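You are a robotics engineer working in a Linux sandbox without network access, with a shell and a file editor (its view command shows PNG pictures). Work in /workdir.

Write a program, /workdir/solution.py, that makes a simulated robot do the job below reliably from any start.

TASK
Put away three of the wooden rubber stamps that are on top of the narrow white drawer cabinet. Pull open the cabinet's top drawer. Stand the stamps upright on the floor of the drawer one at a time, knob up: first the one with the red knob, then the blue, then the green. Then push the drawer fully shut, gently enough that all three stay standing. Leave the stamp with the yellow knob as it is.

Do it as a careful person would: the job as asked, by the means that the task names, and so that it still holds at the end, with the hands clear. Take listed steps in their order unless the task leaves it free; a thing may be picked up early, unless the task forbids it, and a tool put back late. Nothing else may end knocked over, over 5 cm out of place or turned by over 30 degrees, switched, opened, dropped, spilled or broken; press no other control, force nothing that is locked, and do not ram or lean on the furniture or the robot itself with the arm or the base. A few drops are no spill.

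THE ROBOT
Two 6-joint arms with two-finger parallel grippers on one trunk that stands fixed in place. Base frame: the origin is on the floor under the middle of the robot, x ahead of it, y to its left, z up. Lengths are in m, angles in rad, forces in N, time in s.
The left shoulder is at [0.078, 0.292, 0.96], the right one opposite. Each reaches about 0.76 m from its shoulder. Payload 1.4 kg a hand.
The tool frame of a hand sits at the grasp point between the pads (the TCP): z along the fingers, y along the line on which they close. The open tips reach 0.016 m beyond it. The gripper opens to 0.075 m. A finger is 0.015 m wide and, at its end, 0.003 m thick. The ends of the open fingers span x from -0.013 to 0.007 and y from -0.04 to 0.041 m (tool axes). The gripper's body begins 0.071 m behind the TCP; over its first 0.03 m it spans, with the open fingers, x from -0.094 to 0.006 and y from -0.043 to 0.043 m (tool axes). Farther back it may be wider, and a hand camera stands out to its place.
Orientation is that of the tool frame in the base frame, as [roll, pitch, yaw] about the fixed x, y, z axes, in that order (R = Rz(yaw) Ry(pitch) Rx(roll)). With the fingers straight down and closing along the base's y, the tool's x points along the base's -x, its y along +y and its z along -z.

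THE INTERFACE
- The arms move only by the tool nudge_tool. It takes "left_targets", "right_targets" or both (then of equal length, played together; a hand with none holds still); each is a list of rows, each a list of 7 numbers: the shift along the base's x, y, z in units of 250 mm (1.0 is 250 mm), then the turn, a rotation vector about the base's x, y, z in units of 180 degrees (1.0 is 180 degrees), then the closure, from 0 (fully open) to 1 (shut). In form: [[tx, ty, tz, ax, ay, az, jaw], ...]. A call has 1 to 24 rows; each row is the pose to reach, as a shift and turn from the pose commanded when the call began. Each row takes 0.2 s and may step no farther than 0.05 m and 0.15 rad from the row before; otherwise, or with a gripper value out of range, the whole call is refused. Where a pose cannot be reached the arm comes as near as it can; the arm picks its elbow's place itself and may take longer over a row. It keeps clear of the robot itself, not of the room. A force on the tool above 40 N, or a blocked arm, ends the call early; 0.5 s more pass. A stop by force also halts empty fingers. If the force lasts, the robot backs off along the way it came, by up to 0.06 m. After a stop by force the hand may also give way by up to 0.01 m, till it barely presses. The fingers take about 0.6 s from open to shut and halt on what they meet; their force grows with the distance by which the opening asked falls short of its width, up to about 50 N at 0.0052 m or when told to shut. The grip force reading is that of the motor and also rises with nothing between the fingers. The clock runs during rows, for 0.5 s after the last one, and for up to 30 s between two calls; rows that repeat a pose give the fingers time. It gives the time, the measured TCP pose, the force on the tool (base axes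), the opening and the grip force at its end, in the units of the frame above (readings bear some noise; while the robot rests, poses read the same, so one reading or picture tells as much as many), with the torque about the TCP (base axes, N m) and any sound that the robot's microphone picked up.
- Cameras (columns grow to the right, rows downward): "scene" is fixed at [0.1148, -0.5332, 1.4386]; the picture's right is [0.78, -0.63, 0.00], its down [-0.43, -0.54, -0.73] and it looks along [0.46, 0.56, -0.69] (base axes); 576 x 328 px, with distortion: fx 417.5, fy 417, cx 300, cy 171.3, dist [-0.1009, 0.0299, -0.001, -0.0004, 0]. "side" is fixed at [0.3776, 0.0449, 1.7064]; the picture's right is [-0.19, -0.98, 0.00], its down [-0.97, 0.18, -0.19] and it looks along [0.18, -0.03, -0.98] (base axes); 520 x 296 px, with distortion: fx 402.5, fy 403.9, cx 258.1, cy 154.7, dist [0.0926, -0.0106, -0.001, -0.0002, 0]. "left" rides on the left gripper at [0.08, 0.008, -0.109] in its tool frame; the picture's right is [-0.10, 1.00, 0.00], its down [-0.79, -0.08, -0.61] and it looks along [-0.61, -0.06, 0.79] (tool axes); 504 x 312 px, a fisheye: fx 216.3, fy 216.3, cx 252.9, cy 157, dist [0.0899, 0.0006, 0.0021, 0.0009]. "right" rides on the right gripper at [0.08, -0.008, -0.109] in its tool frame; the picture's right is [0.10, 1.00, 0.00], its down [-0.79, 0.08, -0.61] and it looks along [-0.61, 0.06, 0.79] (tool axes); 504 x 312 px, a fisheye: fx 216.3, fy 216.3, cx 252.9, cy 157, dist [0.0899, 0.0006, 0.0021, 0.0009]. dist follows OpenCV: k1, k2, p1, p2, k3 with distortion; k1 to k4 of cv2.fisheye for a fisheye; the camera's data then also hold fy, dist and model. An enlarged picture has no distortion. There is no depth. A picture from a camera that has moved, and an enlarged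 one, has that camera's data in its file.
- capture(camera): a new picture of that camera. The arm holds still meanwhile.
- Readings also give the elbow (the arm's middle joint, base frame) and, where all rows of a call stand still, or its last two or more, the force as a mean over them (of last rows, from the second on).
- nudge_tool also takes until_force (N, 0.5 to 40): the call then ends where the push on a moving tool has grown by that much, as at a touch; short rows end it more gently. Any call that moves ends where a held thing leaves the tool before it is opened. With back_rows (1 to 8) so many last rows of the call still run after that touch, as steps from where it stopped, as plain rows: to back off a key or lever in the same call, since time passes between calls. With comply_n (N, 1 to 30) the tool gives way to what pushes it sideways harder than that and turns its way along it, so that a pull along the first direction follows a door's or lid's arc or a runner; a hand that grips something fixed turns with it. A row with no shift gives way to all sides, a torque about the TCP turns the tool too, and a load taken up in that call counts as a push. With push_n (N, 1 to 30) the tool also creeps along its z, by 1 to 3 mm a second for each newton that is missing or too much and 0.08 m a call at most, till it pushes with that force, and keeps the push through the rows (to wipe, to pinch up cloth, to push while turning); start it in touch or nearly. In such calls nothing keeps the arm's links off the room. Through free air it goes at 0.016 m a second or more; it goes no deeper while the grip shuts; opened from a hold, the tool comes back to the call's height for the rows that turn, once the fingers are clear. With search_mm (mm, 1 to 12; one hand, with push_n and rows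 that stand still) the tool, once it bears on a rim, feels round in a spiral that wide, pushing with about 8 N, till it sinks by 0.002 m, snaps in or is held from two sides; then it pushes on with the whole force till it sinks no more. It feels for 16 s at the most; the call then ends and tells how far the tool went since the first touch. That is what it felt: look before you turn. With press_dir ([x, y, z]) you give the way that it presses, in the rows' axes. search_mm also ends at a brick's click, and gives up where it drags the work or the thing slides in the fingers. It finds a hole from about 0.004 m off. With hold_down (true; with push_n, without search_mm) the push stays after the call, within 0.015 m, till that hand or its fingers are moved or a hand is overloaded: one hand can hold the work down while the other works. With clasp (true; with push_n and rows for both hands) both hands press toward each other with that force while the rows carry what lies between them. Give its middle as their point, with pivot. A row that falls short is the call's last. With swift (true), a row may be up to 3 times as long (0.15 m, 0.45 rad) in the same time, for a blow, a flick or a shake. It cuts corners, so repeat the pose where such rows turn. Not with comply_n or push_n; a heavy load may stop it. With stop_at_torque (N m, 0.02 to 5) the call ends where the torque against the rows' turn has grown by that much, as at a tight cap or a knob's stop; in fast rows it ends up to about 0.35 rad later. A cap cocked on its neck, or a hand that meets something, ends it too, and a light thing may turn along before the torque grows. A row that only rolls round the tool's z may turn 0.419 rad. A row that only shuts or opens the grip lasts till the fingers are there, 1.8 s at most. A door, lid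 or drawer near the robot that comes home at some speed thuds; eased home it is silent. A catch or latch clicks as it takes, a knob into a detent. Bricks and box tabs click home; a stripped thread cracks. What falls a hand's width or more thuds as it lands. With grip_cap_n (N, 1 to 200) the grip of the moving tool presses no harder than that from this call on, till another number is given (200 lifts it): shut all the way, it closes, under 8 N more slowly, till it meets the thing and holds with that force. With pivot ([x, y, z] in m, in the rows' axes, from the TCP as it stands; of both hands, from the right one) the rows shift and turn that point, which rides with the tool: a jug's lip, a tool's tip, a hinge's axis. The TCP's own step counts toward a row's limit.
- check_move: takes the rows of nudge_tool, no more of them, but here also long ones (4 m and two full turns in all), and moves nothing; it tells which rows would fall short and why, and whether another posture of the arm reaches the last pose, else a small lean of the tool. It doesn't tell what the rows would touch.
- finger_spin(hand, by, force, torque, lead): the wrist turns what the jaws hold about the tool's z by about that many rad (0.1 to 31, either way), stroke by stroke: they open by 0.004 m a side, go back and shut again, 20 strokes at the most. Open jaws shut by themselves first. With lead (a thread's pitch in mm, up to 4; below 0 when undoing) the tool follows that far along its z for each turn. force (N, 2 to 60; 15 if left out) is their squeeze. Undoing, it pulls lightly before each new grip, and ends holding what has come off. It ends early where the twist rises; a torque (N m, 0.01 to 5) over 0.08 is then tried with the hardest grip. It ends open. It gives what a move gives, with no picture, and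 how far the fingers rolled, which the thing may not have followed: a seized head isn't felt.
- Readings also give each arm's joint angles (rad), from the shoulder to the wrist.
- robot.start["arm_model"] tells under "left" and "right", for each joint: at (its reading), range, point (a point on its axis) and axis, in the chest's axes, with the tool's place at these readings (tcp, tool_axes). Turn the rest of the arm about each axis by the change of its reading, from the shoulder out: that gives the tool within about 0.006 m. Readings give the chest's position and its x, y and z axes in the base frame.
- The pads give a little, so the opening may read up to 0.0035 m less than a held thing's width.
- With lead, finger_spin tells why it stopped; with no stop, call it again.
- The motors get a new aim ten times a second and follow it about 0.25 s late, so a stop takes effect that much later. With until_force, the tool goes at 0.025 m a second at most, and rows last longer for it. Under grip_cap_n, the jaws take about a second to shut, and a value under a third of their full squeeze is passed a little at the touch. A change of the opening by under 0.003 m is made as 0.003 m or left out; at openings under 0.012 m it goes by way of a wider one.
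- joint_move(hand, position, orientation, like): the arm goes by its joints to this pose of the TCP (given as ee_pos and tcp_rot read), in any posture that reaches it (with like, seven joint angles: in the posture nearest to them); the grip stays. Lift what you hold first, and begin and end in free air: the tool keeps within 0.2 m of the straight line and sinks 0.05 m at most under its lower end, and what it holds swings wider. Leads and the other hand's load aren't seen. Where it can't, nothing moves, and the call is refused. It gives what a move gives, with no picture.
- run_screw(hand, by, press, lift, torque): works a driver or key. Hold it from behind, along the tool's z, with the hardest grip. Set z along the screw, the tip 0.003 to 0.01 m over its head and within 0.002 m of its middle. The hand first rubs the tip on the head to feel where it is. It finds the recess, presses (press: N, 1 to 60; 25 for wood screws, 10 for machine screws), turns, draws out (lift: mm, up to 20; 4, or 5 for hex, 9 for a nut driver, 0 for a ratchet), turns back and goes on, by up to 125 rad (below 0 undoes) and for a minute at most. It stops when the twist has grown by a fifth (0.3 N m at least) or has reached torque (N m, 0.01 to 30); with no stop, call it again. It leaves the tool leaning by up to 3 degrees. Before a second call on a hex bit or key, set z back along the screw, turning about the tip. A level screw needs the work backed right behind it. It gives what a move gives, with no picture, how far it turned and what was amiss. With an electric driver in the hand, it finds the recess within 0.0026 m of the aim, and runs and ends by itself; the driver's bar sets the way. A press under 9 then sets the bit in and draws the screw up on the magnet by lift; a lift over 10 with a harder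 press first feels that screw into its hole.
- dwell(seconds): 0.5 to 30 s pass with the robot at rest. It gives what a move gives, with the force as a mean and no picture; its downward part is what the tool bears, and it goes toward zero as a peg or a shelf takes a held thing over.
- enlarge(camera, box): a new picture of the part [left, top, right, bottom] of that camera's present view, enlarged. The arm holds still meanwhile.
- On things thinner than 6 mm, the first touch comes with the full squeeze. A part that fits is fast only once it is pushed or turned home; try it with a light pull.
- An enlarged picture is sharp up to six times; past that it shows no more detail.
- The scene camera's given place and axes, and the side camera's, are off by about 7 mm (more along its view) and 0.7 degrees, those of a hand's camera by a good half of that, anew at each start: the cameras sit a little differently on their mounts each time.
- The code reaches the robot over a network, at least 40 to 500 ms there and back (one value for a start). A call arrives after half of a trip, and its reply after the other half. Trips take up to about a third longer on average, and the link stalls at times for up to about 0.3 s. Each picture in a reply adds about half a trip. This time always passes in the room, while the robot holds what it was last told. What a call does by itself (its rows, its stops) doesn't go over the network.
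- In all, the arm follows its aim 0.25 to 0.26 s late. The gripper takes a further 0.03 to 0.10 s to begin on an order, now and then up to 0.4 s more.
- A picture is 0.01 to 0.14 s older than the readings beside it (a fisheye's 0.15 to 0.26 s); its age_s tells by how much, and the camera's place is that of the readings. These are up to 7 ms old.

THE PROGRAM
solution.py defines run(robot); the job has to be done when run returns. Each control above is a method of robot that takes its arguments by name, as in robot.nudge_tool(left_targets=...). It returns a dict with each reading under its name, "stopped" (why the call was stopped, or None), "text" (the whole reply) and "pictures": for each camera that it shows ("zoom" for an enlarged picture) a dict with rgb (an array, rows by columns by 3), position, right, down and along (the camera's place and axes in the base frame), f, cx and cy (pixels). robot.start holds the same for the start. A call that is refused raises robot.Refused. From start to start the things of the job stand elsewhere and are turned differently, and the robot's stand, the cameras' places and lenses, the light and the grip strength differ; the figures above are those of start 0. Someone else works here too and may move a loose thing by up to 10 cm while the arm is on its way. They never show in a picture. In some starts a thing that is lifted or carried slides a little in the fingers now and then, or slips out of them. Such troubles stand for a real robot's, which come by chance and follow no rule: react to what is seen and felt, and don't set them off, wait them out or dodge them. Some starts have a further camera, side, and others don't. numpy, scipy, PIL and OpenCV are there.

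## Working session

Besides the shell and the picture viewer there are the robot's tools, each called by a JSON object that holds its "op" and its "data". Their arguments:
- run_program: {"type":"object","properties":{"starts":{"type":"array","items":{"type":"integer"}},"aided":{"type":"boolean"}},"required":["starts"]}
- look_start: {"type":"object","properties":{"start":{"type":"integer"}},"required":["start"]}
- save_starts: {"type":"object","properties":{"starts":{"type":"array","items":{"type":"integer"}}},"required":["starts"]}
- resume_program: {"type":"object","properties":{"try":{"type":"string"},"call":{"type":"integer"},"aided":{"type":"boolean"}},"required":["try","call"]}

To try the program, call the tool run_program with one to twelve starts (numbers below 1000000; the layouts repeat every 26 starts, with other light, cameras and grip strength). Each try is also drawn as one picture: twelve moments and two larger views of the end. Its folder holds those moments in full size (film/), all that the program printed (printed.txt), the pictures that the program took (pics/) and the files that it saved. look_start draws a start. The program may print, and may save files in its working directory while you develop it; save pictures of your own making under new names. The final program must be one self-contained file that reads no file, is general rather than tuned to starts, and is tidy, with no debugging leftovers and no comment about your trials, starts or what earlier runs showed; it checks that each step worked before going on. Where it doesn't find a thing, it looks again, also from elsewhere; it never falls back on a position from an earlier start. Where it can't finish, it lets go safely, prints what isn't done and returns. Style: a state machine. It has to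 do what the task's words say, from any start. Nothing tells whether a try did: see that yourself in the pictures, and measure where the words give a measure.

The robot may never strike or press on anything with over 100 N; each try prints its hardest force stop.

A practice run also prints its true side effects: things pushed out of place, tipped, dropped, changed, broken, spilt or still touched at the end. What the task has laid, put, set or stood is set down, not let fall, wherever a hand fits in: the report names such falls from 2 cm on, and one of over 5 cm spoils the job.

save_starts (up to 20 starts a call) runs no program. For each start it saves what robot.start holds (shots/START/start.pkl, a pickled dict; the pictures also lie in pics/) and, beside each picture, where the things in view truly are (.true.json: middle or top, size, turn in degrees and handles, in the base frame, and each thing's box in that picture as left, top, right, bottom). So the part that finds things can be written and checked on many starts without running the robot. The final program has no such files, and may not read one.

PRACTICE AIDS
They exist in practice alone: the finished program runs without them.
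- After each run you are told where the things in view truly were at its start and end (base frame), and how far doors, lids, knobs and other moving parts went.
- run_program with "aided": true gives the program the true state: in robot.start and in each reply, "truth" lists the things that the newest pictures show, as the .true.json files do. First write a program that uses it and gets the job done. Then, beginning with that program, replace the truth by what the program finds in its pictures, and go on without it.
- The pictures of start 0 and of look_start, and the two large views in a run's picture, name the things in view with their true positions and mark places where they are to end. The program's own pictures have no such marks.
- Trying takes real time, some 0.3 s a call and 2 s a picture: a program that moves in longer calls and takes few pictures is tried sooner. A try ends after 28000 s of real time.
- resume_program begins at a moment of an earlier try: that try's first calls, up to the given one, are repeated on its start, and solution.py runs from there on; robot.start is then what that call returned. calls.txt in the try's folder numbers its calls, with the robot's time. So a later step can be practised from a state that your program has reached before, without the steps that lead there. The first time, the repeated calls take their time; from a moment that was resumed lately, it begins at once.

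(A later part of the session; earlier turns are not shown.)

```bash
cd /workdir; cat src/c_knobs.py src/d_arm.py
```

```text
# ---------------------------------------------------------------- knobs

@dataclass
class Stamp:
    """The middle of a stamp's knob and the direction from its foot to the knob."""
    head: np.ndarray
    axis: np.ndarray
    match: float = 1.0
    sigma: float = 0.002

    @property
    def foot(self):
        return self.head - HEAD_HEIGHT * self.axis

    @property
    def upright(self):
        return self.axis[2] > 0.95

    @property
    def in_drawer(self):
        return self.head[2] < -0.02


COMPASS = about(2, np.arange(36) * np.pi / 18)[:, :, 0]


def rings(profile, head, axis):
    across = unit(np.cross(axis, UP if abs(axis[2]) < 0.7 else [1.0, 0, 0]))
    circle = COMPASS[::2, :2] @ [across, np.cross(axis, across)]
    return np.vstack([head + (height - HEAD_HEIGHT) * axis + radius * circle
                      for height, radius in profile])


class Paints:
    """Which pixels of a picture show each knob's paint, and which show wood."""

    def __init__(self, picture, camera):
        self.picture, self.camera = picture, camera
        smooth = cv2.GaussianBlur(picture.rgb, (0, 0), 0.8)
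        hue = cv2.cvtColor(smooth / 255, cv2.COLOR_RGB2HSV)[..., 0]
        self.value = smooth.max(axis=2)
        chroma = np.ptp(smooth, axis=2) / (self.value + 40)
        self.masks = {}
        for colour, (middle, width, least) in PAINT.items():
            mask = (np.abs((hue - middle + 180) % 360 - 180) < width) & (chroma > least)
            self.masks[colour] = cv2.morphologyEx(mask.astype(np.uint8), cv2.MORPH_OPEN, np.ones((3, 3)))
        self.wood = (np.abs(hue - 30) < 18) & (chroma > 0.15)
        self.covered = (picture.hidden > 0) | np.any([self.masks[colour] for colour in ORDER], axis=0)

    def pixels(self, points):
        return self.picture.project(apply(inverse(self.camera), points))

    def blobs(self, colour):
        others = np.max([self.masks[other] for other in ORDER if other != colour], axis=0)
        unknown = np.maximum(self.picture.hidden, cv2.dilate(others, np.ones((5, 5))))
        unknown[[0, 1, -2, -1], :] = unknown[:, [0, 1, -2, -1]] = 1
        outlines = cv2.findContours(self.masks[colour], cv2.RETR_EXTERNAL, cv2.CHAIN_APPROX_NONE)[0]
        found = [Blob(self, self.masks[colour], outline[:, 0], unknown) for outline in outlines
                 if 60 < cv2.contourArea(outline) < 12000]
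        return [blob for blob in found if len(blob.rim) >= 12]

    def block_seen(self, head, axis):
        """From 0 to 1, how well wood shows where this knob's block has to be."""
        core = rings([(height, 0.009) for height in (0.005, 0.011, 0.017)], head, axis)
        core = core[self.picture.shows(apply(inverse(self.camera), core))]
        columns, rows = np.rint(self.pixels(core)).astype(int).T
        free = ~self.covered[rows, columns]
        return min(1.0, (np.sum(self.wood[rows, columns] & free) + 2) / (0.35 * np.sum(free) + 2))


class Blob:
    """A patch of one paint in a picture, to be explained as a knob."""

    def __init__(self, paints, mask, outline, unknown):
        self.paints, self.eye = paints, paints.camera[:3, 3]
        left, top, width, height = cv2.boundingRect(outline)
        pad, self.stride = max(width, height), max(1, max(width, height) // 24)
        columns, rows = combinations(
            np.arange(max(left - pad, 0), min(left + width + pad, mask.shape[1]), self.stride),
            np.arange(max(top - pad, 0), min(top + height + pad, mask.shape[0]), self.stride))
        known = (unknown[rows, columns] == 0) | (mask[rows, columns] > 0)
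        columns, rows = columns[known], rows[known]
        self.around, self.painted = np.c_[columns, rows], mask[rows, columns] > 0
        shade = paints.value[rows, columns] / np.median(paints.value[rows, columns][self.painted])
        self.shaded = ~self.painted & ~paints.wood[rows, columns] & (np.abs(shade - 0.75) < 0.25)
        rim = outline[::max(1, len(outline) // 80)]
        self.rim = rim[unknown[rim[:, 1], rim[:, 0]] == 0]
        self.towards = paints.camera[:3, :3] @ paints.picture.rays(outline.mean(axis=0))

    def outside(self, pixels, head, axis):
        """How far each pixel lies outside the knob's outline."""
        heights = pixels @ COMPASS[:, :2].T
        limits = [np.max(self.paints.pixels(rings(profile, head, axis)) @ COMPASS[:, :2].T, axis=0)
                  for profile in (STEM_RINGS, HEAD_RINGS)]
        return np.minimum(*[np.max(heights - limit, axis=1) for limit in limits])

    def at_height(self, height):
        """Where the line of sight meets a level plane, or None."""
        reach = (height - self.eye[2]) / self.towards[2]
        return self.eye + reach * self.towards if 0.04 < reach < 0.8 else None

    def fit(self, head, axis, place_sigma, lean):
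        """The knob that best explains the outline, from a guess and how far that may be off."""
        def knob(x):
            return head + x[:3] / 1000, turn(x[3:6] / 30) @ axis

        def misses(x):
            rim = (self.outside(self.rim, *knob(x)) - x[6]) / softness
            softened = np.sign(rim) * np.sqrt(np.log1p(rim ** 2) * 16 / len(rim))
            return np.r_[softened, x[:3] / 1000 / place_sigma, x[3:6] / 30 / lean, (x[6] + 0.7) / 0.5]

        x = np.zeros(7)
        for softness in (3.0, 1.0):
            result = least_squares(misses, x, ftol=1e-3, max_nfev=15)
            x = result.x
        head, axis = knob(x)
        inside = self.outside(self.around, head, axis) < x[6] + 0.5
        agreed = np.sum(inside & self.painted) + 0.6 * np.sum(inside & self.shaded)
        overlap = agreed / max(np.sum(inside | self.painted), 1)
        distance = np.linalg.norm(head - self.eye)
        seen = np.sum(inside) * (self.stride * distance / self.paints.picture.f) ** 2 / 4.4e-4
        match = overlap * min(1.0, 0.3 + seen) * (0.75 + 0.25 * self.paints.block_seen(head, axis))
        doubt = np.linalg.inv(result.jac.T @ result.jac)[:2, :2]
        return Stamp(head, axis, match, np.hypot(np.sqrt(np.trace(doubt)), 5 * distance) / 1000)


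def supported(point, level, slide, margin):
    """Whether the point is over the cabinet's top (level 0) or over the drawer's floor."""
    if level == 0:
        return -margin < point[0] < DEPTH + margin and abs(point[1]) < HALF_WIDTH + margin
    return (FRONT_THICK - slide - margin < point[0] < 0.1 and slide > 0.05
            and abs(point[1]) < TRAY_HALF_WIDTH + margin)


def resting_stamp(blobs, slide, may_lie=True):
    """The stamp, standing or lying on the top or in the drawer, that best explains one of the blobs."""
    place_sigma = np.array([0.05, 0.05, 0.0012])
    fits = []
    for lying in (False, True) if may_lie else (False,):
        height = HEAD_RADIUS if lying else HEAD_HEIGHT
        axes = COMPASS[::6] if lying else [UP]
        lean = np.array([0.2, 0.2, 2.0]) if lying else 0.03
        for blob, level in product(blobs, (0.0, TRAY_FLOOR)):
            for axis in axes:
                middle = blob.at_height(level + height - 0.005 * axis[2])
                if middle is None or not supported(middle, level, slide, 0.04):
                    continue
                stamp = blob.fit(middle + 0.005 * axis, axis, place_sigma, lean)
                resting = abs(stamp.head[2] - level - height) < 0.004
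                if resting and supported(stamp.foot, level, slide, 0.006):
                    fits.append(stamp)
        if any(stamp.match > 0.82 for stamp in fits):
            break
    best = max(fits, key=lambda stamp: stamp.match + 0.05 * stamp.upright, default=None)
    return best if best is not None and best.match > 0.68 else None


def knob_near(blobs, expected, sigma, lean=0.03):
    """The knob that shows about where one is expected, or None."""
    fits = [blob.fit(expected.head, expected.axis, sigma, lean) for blob in blobs
            if blob.towards @ unit(expected.head - blob.eye) > 0.985]
    best = max(fits, key=lambda stamp: stamp.match, default=None)
    if best is None or best.match < 0.7 or np.linalg.norm(best.head - expected.head) > 3 * sigma:
        return None
    return best


# ---------------------------------------------------------------- the arms

SHOULDER_OUT, FOREARM_BEND = 0.020, 0.2402
LINKS = np.array([0.264, 0.2522, 0.074])
TCP_FROM_WRIST = np.array([0.044, 0.0, 0.1663])
TOOL_AT_ZERO = np.array([[1.0, 0, 0], [0, 0, 1], [0, -1, 0]])


class Arm:
    """The kinematics of one arm in the base frame, for one posture or an array of them."""

    def __init__(self, model, chest):
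        self.root = np.add(chest, [*model["point"][0][:2], model["point"][1][2]])
        self.limits = np.array(model["range"])[[0, 1, 3, 4, 5, 6]]

    def skeleton(self, joints):
        """The places of the elbow, the wrist's first joint and the wrist's centre."""
        pitch = np.cumsum(joints[..., 1:4], axis=-1) - [0, FOREARM_BEND, 0]
        out = SHOULDER_OUT + np.cumsum(LINKS * np.sin(pitch), axis=-1)
        up = np.cumsum(LINKS * np.cos(pitch), axis=-1)
        swing = joints[..., :1]
        return self.root + np.stack([out * np.cos(swing), out * np.sin(swing), up], axis=-1)

    def forward(self, joints):
        rotation = (about(2, joints[..., 0]) @ about(1, joints[..., 1:4].sum(axis=-1))
                    @ about(0, joints[..., 4]) @ about(1, joints[..., 5]) @ TOOL_AT_ZERO)
        return pose(rotation, self.skeleton(joints)[..., 2, :] + rotation @ TCP_FROM_WRIST)

    def solve(self, frames):
        """The joint angles for a pose of the tool, and the reach to spare there."""
        centre = frames[..., :3, 3] - frames[..., :3, :3] @ TCP_FROM_WRIST - self.root
        swing = np.arctan2(centre[..., 1], centre[..., 0])
        wrist = about(2, -swing) @ frames[..., :3, :3] @ TOOL_AT_ZERO.T
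        pitch = np.arctan2(wrist[..., 0, 1], wrist[..., 2, 1]) % (2 * np.pi)
        bend = np.arccos(np.clip(wrist[..., 1, 1], -1, 1))
        roll = np.arctan2(wrist[..., 1, 0], -wrist[..., 1, 2])
        out = np.hypot(centre[..., 0], centre[..., 1]) - SHOULDER_OUT - LINKS[2] * np.sin(pitch)
        up = centre[..., 2] - LINKS[2] * np.cos(pitch)
        span = np.hypot(out, up)
        upper, fore = LINKS[:2]
        elbow = np.arccos(np.clip((span ** 2 - upper ** 2 - fore ** 2) / (2 * upper * fore), -1, 1))
        lift = np.arctan2(out, up) - np.arctan2(fore * np.sin(elbow), upper + fore * np.cos(elbow))
        elbow = elbow + FOREARM_BEND
        joints = np.stack([swing, lift, elbow, pitch - lift - elbow, bend, roll], axis=-1)
        return joints, upper + fore - span

    def leeway(self, joints):
        return np.minimum(joints - self.limits[:, 0], self.limits[:, 1] - joints).min(axis=-1)


class Belief:
    """A Kalman filter on where the cabinet and its drawer are and on how the arms' readings err.

    An arm has an offset in each joint, one at its tool, and a drift that changes as it moves.
    """
    PLACE, SLIDE = slice(0, 4), 4
    JOINTS = {"left": slice(5, 11), "right": slice(23, 29)}
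    TOOL = {"left": slice(11, 17), "right": slice(29, 35)}
    DRIFT = {"left": slice(17, 23), "right": slice(35, 41)}
    DRIFT_SPREAD = spread(0.0025, 0.3)

    def __init__(self, arms, readings):
        self.arms = arms
        self.mean = np.zeros(41)
        self.cov = np.zeros((41, 41))
        self.mean[self.PLACE] = 0.6, 0.03, HEIGHT, 0.0
        for hand in HANDS:
            joints, tool, drift = self.JOINTS[hand], self.TOOL[hand], self.DRIFT[hand]
            offsets = np.diag(np.radians([1.5, 3, 4, 5, 2.5, 3]) ** 2)
            lever = self.jacobian(hand, readings[hand])[:3, joints]
            gain = offsets @ lever.T @ np.linalg.inv(lever @ offsets @ lever.T + 0.005 ** 2 * np.eye(3))
            self.cov[joints, joints] = offsets - gain @ lever @ offsets
            self.cov[tool, tool] = spread(0.0015, 0.4)
            self.cov[drift, drift] = self.DRIFT_SPREAD

    @property
    def slide(self):
        return float(self.mean[self.SLIDE])

    def assume(self, part, value, sigma):
        """Start afresh on one part of the state."""
        index = np.atleast_1d(np.arange(len(self.mean))[part])
        self.mean[index] = value
        self.cov[index, :] = self.cov[:, index] = 0
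        self.cov[index, index] = np.square(sigma)

    def cabinet(self, state=None):
        place = (self.mean if state is None else state)[self.PLACE]
        return pose(about(2, place[3]), place[:3])

    def true_pose(self, hand, reading, state=None):
        state = self.mean if state is None else state
        arm = self.arms[hand]
        joints = arm.solve(reading)[0]
        error = arm.forward(joints + state[self.JOINTS[hand]]) @ inverse(arm.forward(joints))
        tool = stepped(np.eye(4), state[self.TOOL[hand]])
        return stepped(inverse(self.cabinet(state)) @ error @ reading @ tool, state[self.DRIFT[hand]])

    def posture(self, hand, frames):
        """The true joint angles that put the hand at these poses, and the reach to spare."""
        tool = stepped(np.eye(4), self.mean[self.TOOL[hand]])
        undrifted = stepped(frames, -self.mean[self.DRIFT[hand]])
        return self.arms[hand].solve(self.cabinet() @ undrifted @ inverse(tool))

    def reading_for(self, hand, frames):
        return self.arms[hand].forward(self.posture(hand, frames)[0] - self.mean[self.JOINTS[hand]])

    def jacobian(self, hand, reading):
        here = self.true_pose(hand, reading)
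        nudged = self.mean + 1e-5 * np.eye(len(self.mean))
        steps = [step_between(here, self.true_pose(hand, reading, state)) for state in nudged]
        return np.vstack([np.transpose(steps) / 1e-5, np.eye(len(self.mean))[self.SLIDE]])

    def doubt(self, hand, reading):
        """The covariance of the hand's pose and the drawer's slide."""
        jacobian = self.jacobian(hand, reading)
        return jacobian @ self.cov @ jacobian.T + 1e-10 * np.eye(7)

    def moved(self, hand, step):
        distance = np.linalg.norm(step[:3]) + 0.15 * np.linalg.norm(step[3:])
        kept, drift = np.exp(-distance / 0.25), self.DRIFT[hand]
        self.mean[drift] *= kept
        self.cov[drift, :] *= kept
        self.cov[:, drift] *= kept
        self.cov[drift, drift] += (1 - kept ** 2) * self.DRIFT_SPREAD

    def observe(self, hand, reading, frame, slide, cov):
        """Take over a pose and a slide that were fitted with this belief as their prior."""
        jacobian, doubt = self.jacobian(hand, reading), self.doubt(hand, reading)
        gain = self.cov @ jacobian.T @ np.linalg.inv(doubt)
        for _ in range(3):
            miss = np.r_[step_between(self.true_pose(hand, reading), frame), slide - self.slide]
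            self.mean = self.mean + gain @ miss
        self.cov = self.cov - gain @ (doubt - cov) @ gain.T
        self.cov = (self.cov + self.cov.T) / 2
```

```bash
cd /workdir; cat src/e_plan.py src/f_choose.py dev.py lib.py
```

```text
# ---------------------------------------------------------------- room to move

# The work table beside the cabinet, the things on it, and the walls.
FURNISHINGS = [((-0.5, 0.185, -0.62), (0.6, 1.0, 0.125)), ((-0.13, 0.205, 0.1), (0.6, 1.0, 0.16)),
               ((0.03, 0.215, 0.1), (0.6, 1.0, 0.26)), ((DEPTH, -1.0, -0.62), (1.0, 1.0, 1.0))]
# The robot's own stand, in the base frame.
STAND = [((-0.3, -0.45, 0.78), (0.168, 0.45, 0.87)), ((-0.3, -0.1, 0.0), (0.08, 0.1, 0.8))]
FINGER_SECTIONS = np.array([
    [0.015, -0.008, 0.003], [0.006, -0.015, 0.005], [-0.005, -0.024, 0.007], [-0.017, -0.035, 0.010],
    [-0.031, -0.051, 0.016], [-0.047, -0.069, 0.022], [-0.065, -0.090, 0.028]])
HAND_BALLS = np.array(
    [[x, y, z, 0.012] for x in (-0.004, -0.044, -0.084) for y in (-0.04, -0.014, 0.014, 0.04)
     for z in (-0.08, -0.1)]
    + [[-0.044, 0, z, 0.04] for z in (-0.125, -0.165)]
    + [[x, 0, -0.12, 0.01] for x in (0.02, 0.04, 0.06)])
CAMERA_RADIUS = 0.018
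# Balls along the forearm and the wrist, as blends of the elbow's and the two wrist joints' places.
LINK_MIX = np.array([[0.75, 0.25, 0], [0.5, 0.5, 0], [0.25, 0.75, 0], [0, 1, 0], [0, 0.5, 0.5]])
LINK_RADIUS = 0.04


def hand_balls(hand, opening):
    """The gripper and its camera as balls (x, y, z, radius) in the tool frame."""
    finger = [point for z, back, thick in FINGER_SECTIONS
              for point in ([0.006, 0, z], [0.006, thick, z], [back / 2, thick / 2, z], [back, 0.002, z])]
    fingers = np.vstack([finger_points(finger, side, opening) for side in (-1, 1)])
    camera = [0.085, 0.008 * SIDE[hand], -0.115, CAMERA_RADIUS]
    return np.vstack([np.c_[fingers, np.zeros(len(fingers))], HAND_BALLS, camera])


def stamp_balls(stamp):
    block = rings([(0.0, BLOCK_RADIUS), (BLOCK_HEIGHT, BLOCK_RADIUS)], stamp.head, stamp.axis)
    return np.vstack([np.c_[block, np.zeros(len(block))], [*stamp.head, HEAD_RADIUS]])


def box_distance(points, boxes):
    nearest = np.full(points.shape[:-1], np.inf)
    for low, high in boxes:
        beyond = np.maximum(np.subtract(low, points), points - high)
        distance = np.linalg.norm(np.maximum(beyond, 0), axis=-1) + np.minimum(beyond.max(axis=-1), 0)
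        nearest = np.minimum(nearest, distance)
    return nearest


def stamp_distance(points, stamp):
    offset = points - stamp.foot
    along = offset @ stamp.axis
    across = np.sqrt(np.maximum(np.sum(offset ** 2, axis=-1) - along ** 2, 0))
    parts = ((BLOCK_RADIUS, BLOCK_HEIGHT), (HEAD_RADIUS, HEAD_HEIGHT + HEAD_RADIUS))
    return np.minimum(*[np.hypot(np.maximum(across - radius, 0),
                                 np.maximum(np.maximum(along - top, -along), 0))
                        for radius, top in parts])


def aim(heading, tilt):
    """The fingers lean forward by `tilt` from straight down, and close on a level line."""
    return about(2, heading) @ about(1, -tilt) @ np.diag([-1.0, 1, -1])


def bar_aim(hand, pitch, lean):
    """The fingers straddle the handle's bar, pitched about it and leaning from the arm's side."""
    side = SIDE[hand]
    across = np.array([[0, side, 0], [side, 0, 0], [0, 0, -1.0]])
    return about(1, -pitch) @ about(0, -side * lean) @ across


def backed(frames, distance, rise=0.0):
    """The poses drawn back along the fingers, and more steeply with `rise`."""
    return shifted(frames, distance * unit(rise * UP - frames[..., :3, 2]))


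class Space:
    """How freely one hand, open by so much and with a stamp in it or none, can take up poses."""

    def __init__(self, belief, hand, opening, stamps, held=None, slide=None):
        self.belief, self.hand, self.stamps = belief, hand, stamps
        self.arm = belief.arms[hand]
        self.balls = hand_balls(hand, opening)
        if held is not None:
            self.balls = np.vstack([self.balls, stamp_balls(held)])
        self.boxes = cabinet_boxes(belief.slide if slide is None else slide) + FURNISHINGS

    def postures(self, frames):
        """The joint angles for these poses, as they truly are and as they read, and the reach to spare."""
        joints, spare = self.belief.posture(self.hand, frames)
        return np.stack([joints, joints - self.belief.mean[Belief.JOINTS[self.hand]]]), spare

    def ease(self, frames):
        """From 0 (out of reach, or below) to 1, how comfortably the arm takes up each pose."""
        joints, spare = self.postures(frames)
        bend = joints[..., 2].min(axis=0) - FOREARM_BEND
        leeway = self.arm.leeway(joints).min(axis=0)
        reach = np.where(spare > 0, (bend - 0.15) / 0.55, spare * 10 - 0.3)
        return np.minimum(np.minimum(reach, (leeway - 0.04) / 0.25), 1)

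    def clearance(self, frames):
        """For each pose, the least distance from the hand or the arm to anything else."""
        joints = self.postures(frames)[0]
        links = LINK_MIX @ self.arm.skeleton(joints)
        bulky = self.balls[self.balls[:, 3] > 0.011]
        to_stand = np.minimum(
            box_distance(links, STAND).min(axis=-1) - LINK_RADIUS,
            np.min(box_distance(apply(self.arm.forward(joints), bulky[:, :3]), STAND) - bulky[:, 3], axis=-1))
        points = np.concatenate([apply(frames, self.balls[:, :3]),
                                 apply(inverse(self.belief.cabinet()), links[0])], axis=-2)
        distance = box_distance(points, self.boxes)
        for stamp in self.stamps:
            distance = np.minimum(distance, stamp_distance(points, stamp))
        radii = np.r_[self.balls[:, 3], [LINK_RADIUS] * len(LINK_MIX)]
        return np.minimum(np.min(distance - radii, axis=-1), to_stand.min(axis=0))

    def merit(self, paths, roomy):
        """Up to 1 for each path (a row of poses) that is in easy reach and `roomy` clear; below 0 if unfit."""
        ease = self.ease(paths).min(axis=-1)
        room = np.full(ease.shape, -1.0)
        if np.any(ease > 0):
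            room[ease > 0] = np.minimum((self.clearance(paths[ease > 0]).min(axis=-1) - 0.002) / roomy, 1)
        worse = np.minimum(ease, room)
        return np.where(worse > 0, (2 * worse + ease + room) / 4, worse)

    def route(self, start, goal, margin):
        """The corners of a way from `start` to `goal` that keeps `margin` clear where it can, or None."""
        ends = self.clearance(np.array([start, goal]))
        best, least = None, np.inf
        for corners in self.ways(start, goal):
            legs = zip([start] + corners, corners)
            frames = np.vstack([straight(first, last, 0.012) for first, last in legs])
            places = frames[:, :3, 3]
            length = np.sum(np.linalg.norm(np.diff(np.vstack([start[:3, 3], places]), axis=0), axis=1))
            if length > least or self.ease(frames).min() < min(-0.05, self.ease(start) - 0.05):
                continue
            wanted = np.minimum(margin, np.minimum(
                ends[0] + 0.2 * np.linalg.norm(places - start[:3, 3], axis=1),
                ends[1] + 0.2 * np.linalg.norm(places - goal[:3, 3], axis=1)))
            clearance = self.clearance(frames)
            cost = length + 0.01 * len(corners) + 40 * max(np.max(wanted - clearance), 0)
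            if cost < least and clearance.min() > min(0.002, ends.min() - 0.002):
                best, least = corners, cost
        return best

    @staticmethod
    def ways(start, goal):
        yield [goal]
        for back, rise, aside in product((0, 0.04), (0, 0.02, 0.05, 0.09, 0.15, 0.22), (0, -0.04, 0.04)):
            first, last = backed(start, back), goal
            level = max(first[2, 3], last[2, 3]) + rise
            over_first, over_last = (shifted(end, (level - end[2, 3]) * UP) for end in (first, last))
            halfway = stepped(over_first, step_between(over_first, over_last) / 2)
            corners = [start, first, over_first, *([shifted(halfway, [0, aside, 0])] if aside else []),
                       over_last, goal]
            yield [corner for before, corner in zip(corners, corners[1:])
                   if np.abs(corner - before).max() > 1e-6]


# ---------------------------------------------------------------- choosing poses

GRIP_POINT = np.array([-0.005, 0.0, 0.001])
PICK_OPENING, RELEASE_OPENING, BAR_OPENING = 0.046, 0.038, 0.034
LANES = {"red": 0.06, "blue": 0.0, "green": -0.06}
HEADINGS = np.radians(np.arange(-60, 61, 7.5))
TILTS = np.radians(np.arange(15, 79, 3))
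TILT_SLACK = np.radians(9.5)


def holding_at(rotations, heads, grip=GRIP_POINT):
    return pose(rotations, heads - rotations @ grip)


def choose_vantage(space, mount, target, distance, variant):
    """A pose from which the target shows clear of the fingers; each variant looks from elsewhere."""
    heading, steepness, reach = combinations(HEADINGS[::2], np.radians([35, 45, 55, 65]),
                                             distance * np.array([1, 1.15, 1.3]))
    sight = aim(heading, np.pi / 2 - steepness)[:, :, 2]
    frames = holding_at(aim(heading, np.radians(70) - steepness), target - reach[:, None] * sight,
                        mount[:3, 3])
    liked_heading, liked_steepness = np.radians([(15, 48), (40, 62), (-10, 40)][variant % 3])
    merit = space.merit(frames[:, None], 0.04)
    score = (merit - np.abs(heading + SIDE[space.hand] * liked_heading)
             - 1.5 * np.abs(steepness - liked_steepness) - 4 * reach)
    return frames[np.argmax(np.where(merit > 0.3, score, -np.inf))] if merit.max() > 0.3 else None


def bar_path(hand, lean, pitches, slides):
    """The hand's poses on the handle at these slides, turning about the bar on the way."""
    places = BAR - np.outer(slides, [1, 0, 0])
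    return pose(bar_aim(hand, np.interp(slides, *pitches), lean), places)


def choose_haul(belief, stamps, widths):
    """The hand, its lean and its pitches that work the drawer between shut and one of these widths."""
    best, most = None, -np.inf
    leans = np.radians([15, 22, 29, 36])
    for hand, width in product(HANDS, widths):
        ends = []
        for slide, pitches in ((0.0, np.arange(25, 56, 5)), (width, np.arange(-12, 36, 3))):
            lean, pitch = np.meshgrid(leans, np.radians(pitches), indexing="ij")
            frames = pose(bar_aim(hand, pitch, lean), BAR - [slide, 0, 0])
            paths = np.stack([frames, backed(frames, 0.025, 1), backed(frames, 0.05, 1)], axis=2)
            merit = Space(belief, hand, BAR_OPENING, stamps, slide=slide).merit(paths, 0.012)
            liked = np.where(merit > 0, merit - 0.3 * np.abs(pitch - np.radians(30)), -np.inf)
            ends.append((liked.max(axis=1), np.radians(pitches)[liked.argmax(axis=1)]))
        score = np.minimum(ends[0][0], 0.7) + np.minimum(ends[1][0], 0.5) + 8 * width - 0.3 * SIDE[hand]
        score -= 0.2 * np.abs(leans - np.radians(27))
        index = np.argmax(score)
        if score[index] > most:
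            most = score[index]
            best = hand, leans[index], ([0.02, width], [ends[0][1][index], ends[1][1][index]])
    return best


def drawer_spots(colour):
    x, y = combinations([-0.046, -0.06, -0.08, -0.11], [-0.06, -0.03, 0.0, 0.03, 0.06])
    return np.c_[x, y, np.full(len(x), TRAY_FLOOR)], -15 * np.abs(y - LANES[colour]) + 2 * x


def top_spots(hand):
    x, y = combinations([0.034, 0.05], np.linspace(-0.1, 0.1, 11))
    return np.c_[x, y, np.zeros(len(x))], 6 * SIDE[hand] * y - 12 * x


def choose_places(space, spots, tilts, grip=GRIP_POINT):
    """For each tilt, the best pose that stands a stamp on one of the spots, and its score."""
    feet, liking = spots
    room = box_distance(feet + HEAD_HEIGHT * UP, space.boxes)
    for stamp in space.stamps:
        room = np.minimum(room, stamp_distance(feet + 0.01 * UP, stamp))
    room = np.minimum((room - BLOCK_RADIUS - 0.002) / 0.012, 1)
    liking = np.where(room > 0, liking + 0.4 * room, -np.inf)
    tilt, spot, heading = combinations(tilts, np.argsort(-liking)[:10], HEADINGS[2:-2])
    frames = holding_at(aim(heading, tilt), feet[spot] + HEAD_HEIGHT * UP, grip)
    merit = space.merit(np.stack([frames, shifted(frames, 0.04 * UP)], axis=1), 0.014)
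    score = np.where(merit > 0, merit + liking[spot] - 0.1 * np.abs(heading), -np.inf)
    score = score.reshape(len(tilts), -1)
    best = score.argmax(axis=1)
    return frames.reshape(len(tilts), -1, 4, 4)[np.arange(len(tilts)), best], score.max(axis=1)


def mismatch_cost(first, second):
    gap = np.abs(np.subtract.outer(first, second))
    return np.where(gap < TILT_SLACK, 4 * gap, np.inf)


def choose_pick(belief, colour, stamp, others):
    """The hand and the pose to take a standing stamp with, best such that it can go right in."""
    best, most = None, -np.inf
    tilt, heading = combinations(TILTS, HEADINGS)
    for hand in HANDS:
        frames = holding_at(aim(heading, tilt), stamp.head)
        paths = np.stack([frames, backed(frames, 0.03, 0.5), backed(frames, 0.06, 0.5)], axis=1)
        merit = Space(belief, hand, PICK_OPENING, others).merit(paths, 0.016)
        if merit.max() <= 0:
            continue
        placing = choose_places(Space(belief, hand, RELEASE_OPENING, others), drawer_spots(colour), TILTS)[1]
        onward = np.maximum(np.max(placing - mismatch_cost(tilt, TILTS), axis=1), -1.5)
        awkward = 0.3 * np.abs(tilt - np.radians(38)) + 0.15 * np.abs(heading + 0.3 * SIDE[hand])
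        score = np.where(merit > 0, 1.5 * merit + onward - awkward, -np.inf)
        if score.max() > most:
            best, most = (hand, frames[np.argmax(score)]), score.max()
    return best


def choose_place(space, colour, held):
    """The pose to stand the held stamp in the drawer with or, failing that, in nearer reach on the top."""
    level_tilt = np.arctan2(-held.axis[0], -held.axis[2])
    tilts = level_tilt + np.radians([0, -3, 3, -6, -9])
    for spots in (drawer_spots(colour), top_spots(space.hand)):
        frames, score = choose_places(space, spots, tilts, held.head)
        score = score - mismatch_cost(level_tilt, tilts)
        if np.isfinite(score.max()):
            return frames[np.argmax(score)]
    return None


# DEV LOGGING
import pickle as _pk, traceback as _tb
_F=None; _L=[]; _N=[0]
def _p(*a):
    _F.write(' '.join(str(x) for x in a)+'\n'); _F.flush()
def _mm(v): return str((np.asarray(v)*1000).round(1).tolist()).replace(',','')
def _wrap(cls,name,after):
    f=getattr(cls,name)
    def g(*a,**k):
        r=f(*a,**k); after(r,*a,**k); return r
    g.__name__=name; setattr(cls,name,g)
def _nudge(r,rig,hand,steps,**k):
    o=rig.readings; _N[0]+=1
    snd=[x for x in o['text'].split('\n') if 'sound' in x.lower() or 'hear' in x.lower()]
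    _p(f"   {_N[0]} t{o['time_s']} {hand[0]} n{len(steps)} d{_mm(steps[-1][:3])} at{_mm(rig.pose(hand)[:3,3])} F{o[hand+'_wrist_force']} w{o[hand+'_gripper_width']} {k or ''} {'STOP '+str(o['stopped']) if o['stopped'] else ''} {o.get('sound','')}",*snd)
    _L.append(('nudge',o))
_wrap(Rig,'nudge',_nudge)
def _pic(r,rig,hand):
    _N[0]+=1; _L.append(('pic',dict(n=_N[0],hand=hand,rgb=r.rgb.astype(np.uint8),f=r.f,centre=r.centre,read=rig.readings,mount=rig.mounts[hand],mean=rig.belief.mean.copy(),cov=rig.belief.cov.copy())))
_wrap(Rig,'picture',_pic)
def _acc(r,rig,hand,fit):
    _p(f"   {_N[0]} LOOK {hand[0]} ok={r} sup{fit.support:.2f} n{fit.count} ch{_mm(fit.change[[0,1,2,6]])} {np.degrees(fit.change[3:6]).round(1)} slide{rig.belief.slide:.3f}")
    _L[-1][1]['pose']=rig.pose(hand); _L[-1][1]['trace']=getattr(fit,'trace',None)
_wrap(Rig,'accept',_acc)
def _st(s): return 'None' if s is None else f"{_mm(s.head)} ax{s.axis.round(2)} m{s.match:.2f} s{s.sigma*1000:.1f}"
_kn=knob_near
def knob_near(b,e,*a,**k):
    r=_kn(b,e,*a,**k); _p('   near',_st(r),'exp',_mm(e.head)); return r
_wrap(Job,'survey',lambda r,job,*a,**k:_p('   seen',*[f'{c[0]}:{_st(job.stamps[c])}' for c in sorted(r)]))
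def _state(name):
    f=getattr(Job,name)
    def g(job):
        _p(f'== {name} {job.colour} {job.hand}'); return f(job)
    g.__name__=name; setattr(Job,name,g)
for _n,_f in list(vars(Job).items()):
    if callable(_f) and _f.__code__.co_argcount==1 and _n not in('run','holds_bar','holds_knob','note_slide') and _n==_f.__name__ and _f.__code__.co_name!='g': _state(_n)
def run(robot):
    global _F
    _F=open('log.txt','w'); _L.clear(); _N[0]=0
    try:
        job=Job(robot); job.run()
    except Exception:
        _p(_tb.format_exc()); print('CRASH',_tb.format_exc()[-400:])
    finally:
        _pk.dump(_L,open('log.pkl','wb'))
import glob
exec(''.join(open(f).read() for f in sorted(glob.glob('/workdir/src/*.py'))))
np.set_printoptions(precision=4,suppress=True,linewidth=220)
def read_pose(r,h): return pose(Rotation.from_euler('xyz',r[h+'_tcp_rot']).as_matrix(),r[h+'_ee_pos'])
def nominal(h):
    s=SIDE[h]; rt=np.array([-s*0.0975,0.9952,0]); al=np.array([-0.6093,-s*0.0597,0.7907])
    return pose(Rotation.from_matrix(np.array([rt,np.cross(al,rt),al]).T).as_matrix(),[0.08,s*0.008,-0.109])
def draw(fit,txt=''):
    im=cv2.resize(np.clip(fit.picture.rgb,0,255).astype(np.uint8)[:,:,::-1],None,fx=2,fy=2)
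    if hasattr(fit,'trace'):
        for p,t in zip(*fit.trace): cv2.circle(im,tuple(((p+.5)*2-.5).round().astype(int).tolist()),3,(0,255,0) if t>.5 else (0,0,255),-1)
    cv2.putText(im,txt,(5,40),0,1.4,(0,255,255),3)
    return im
```

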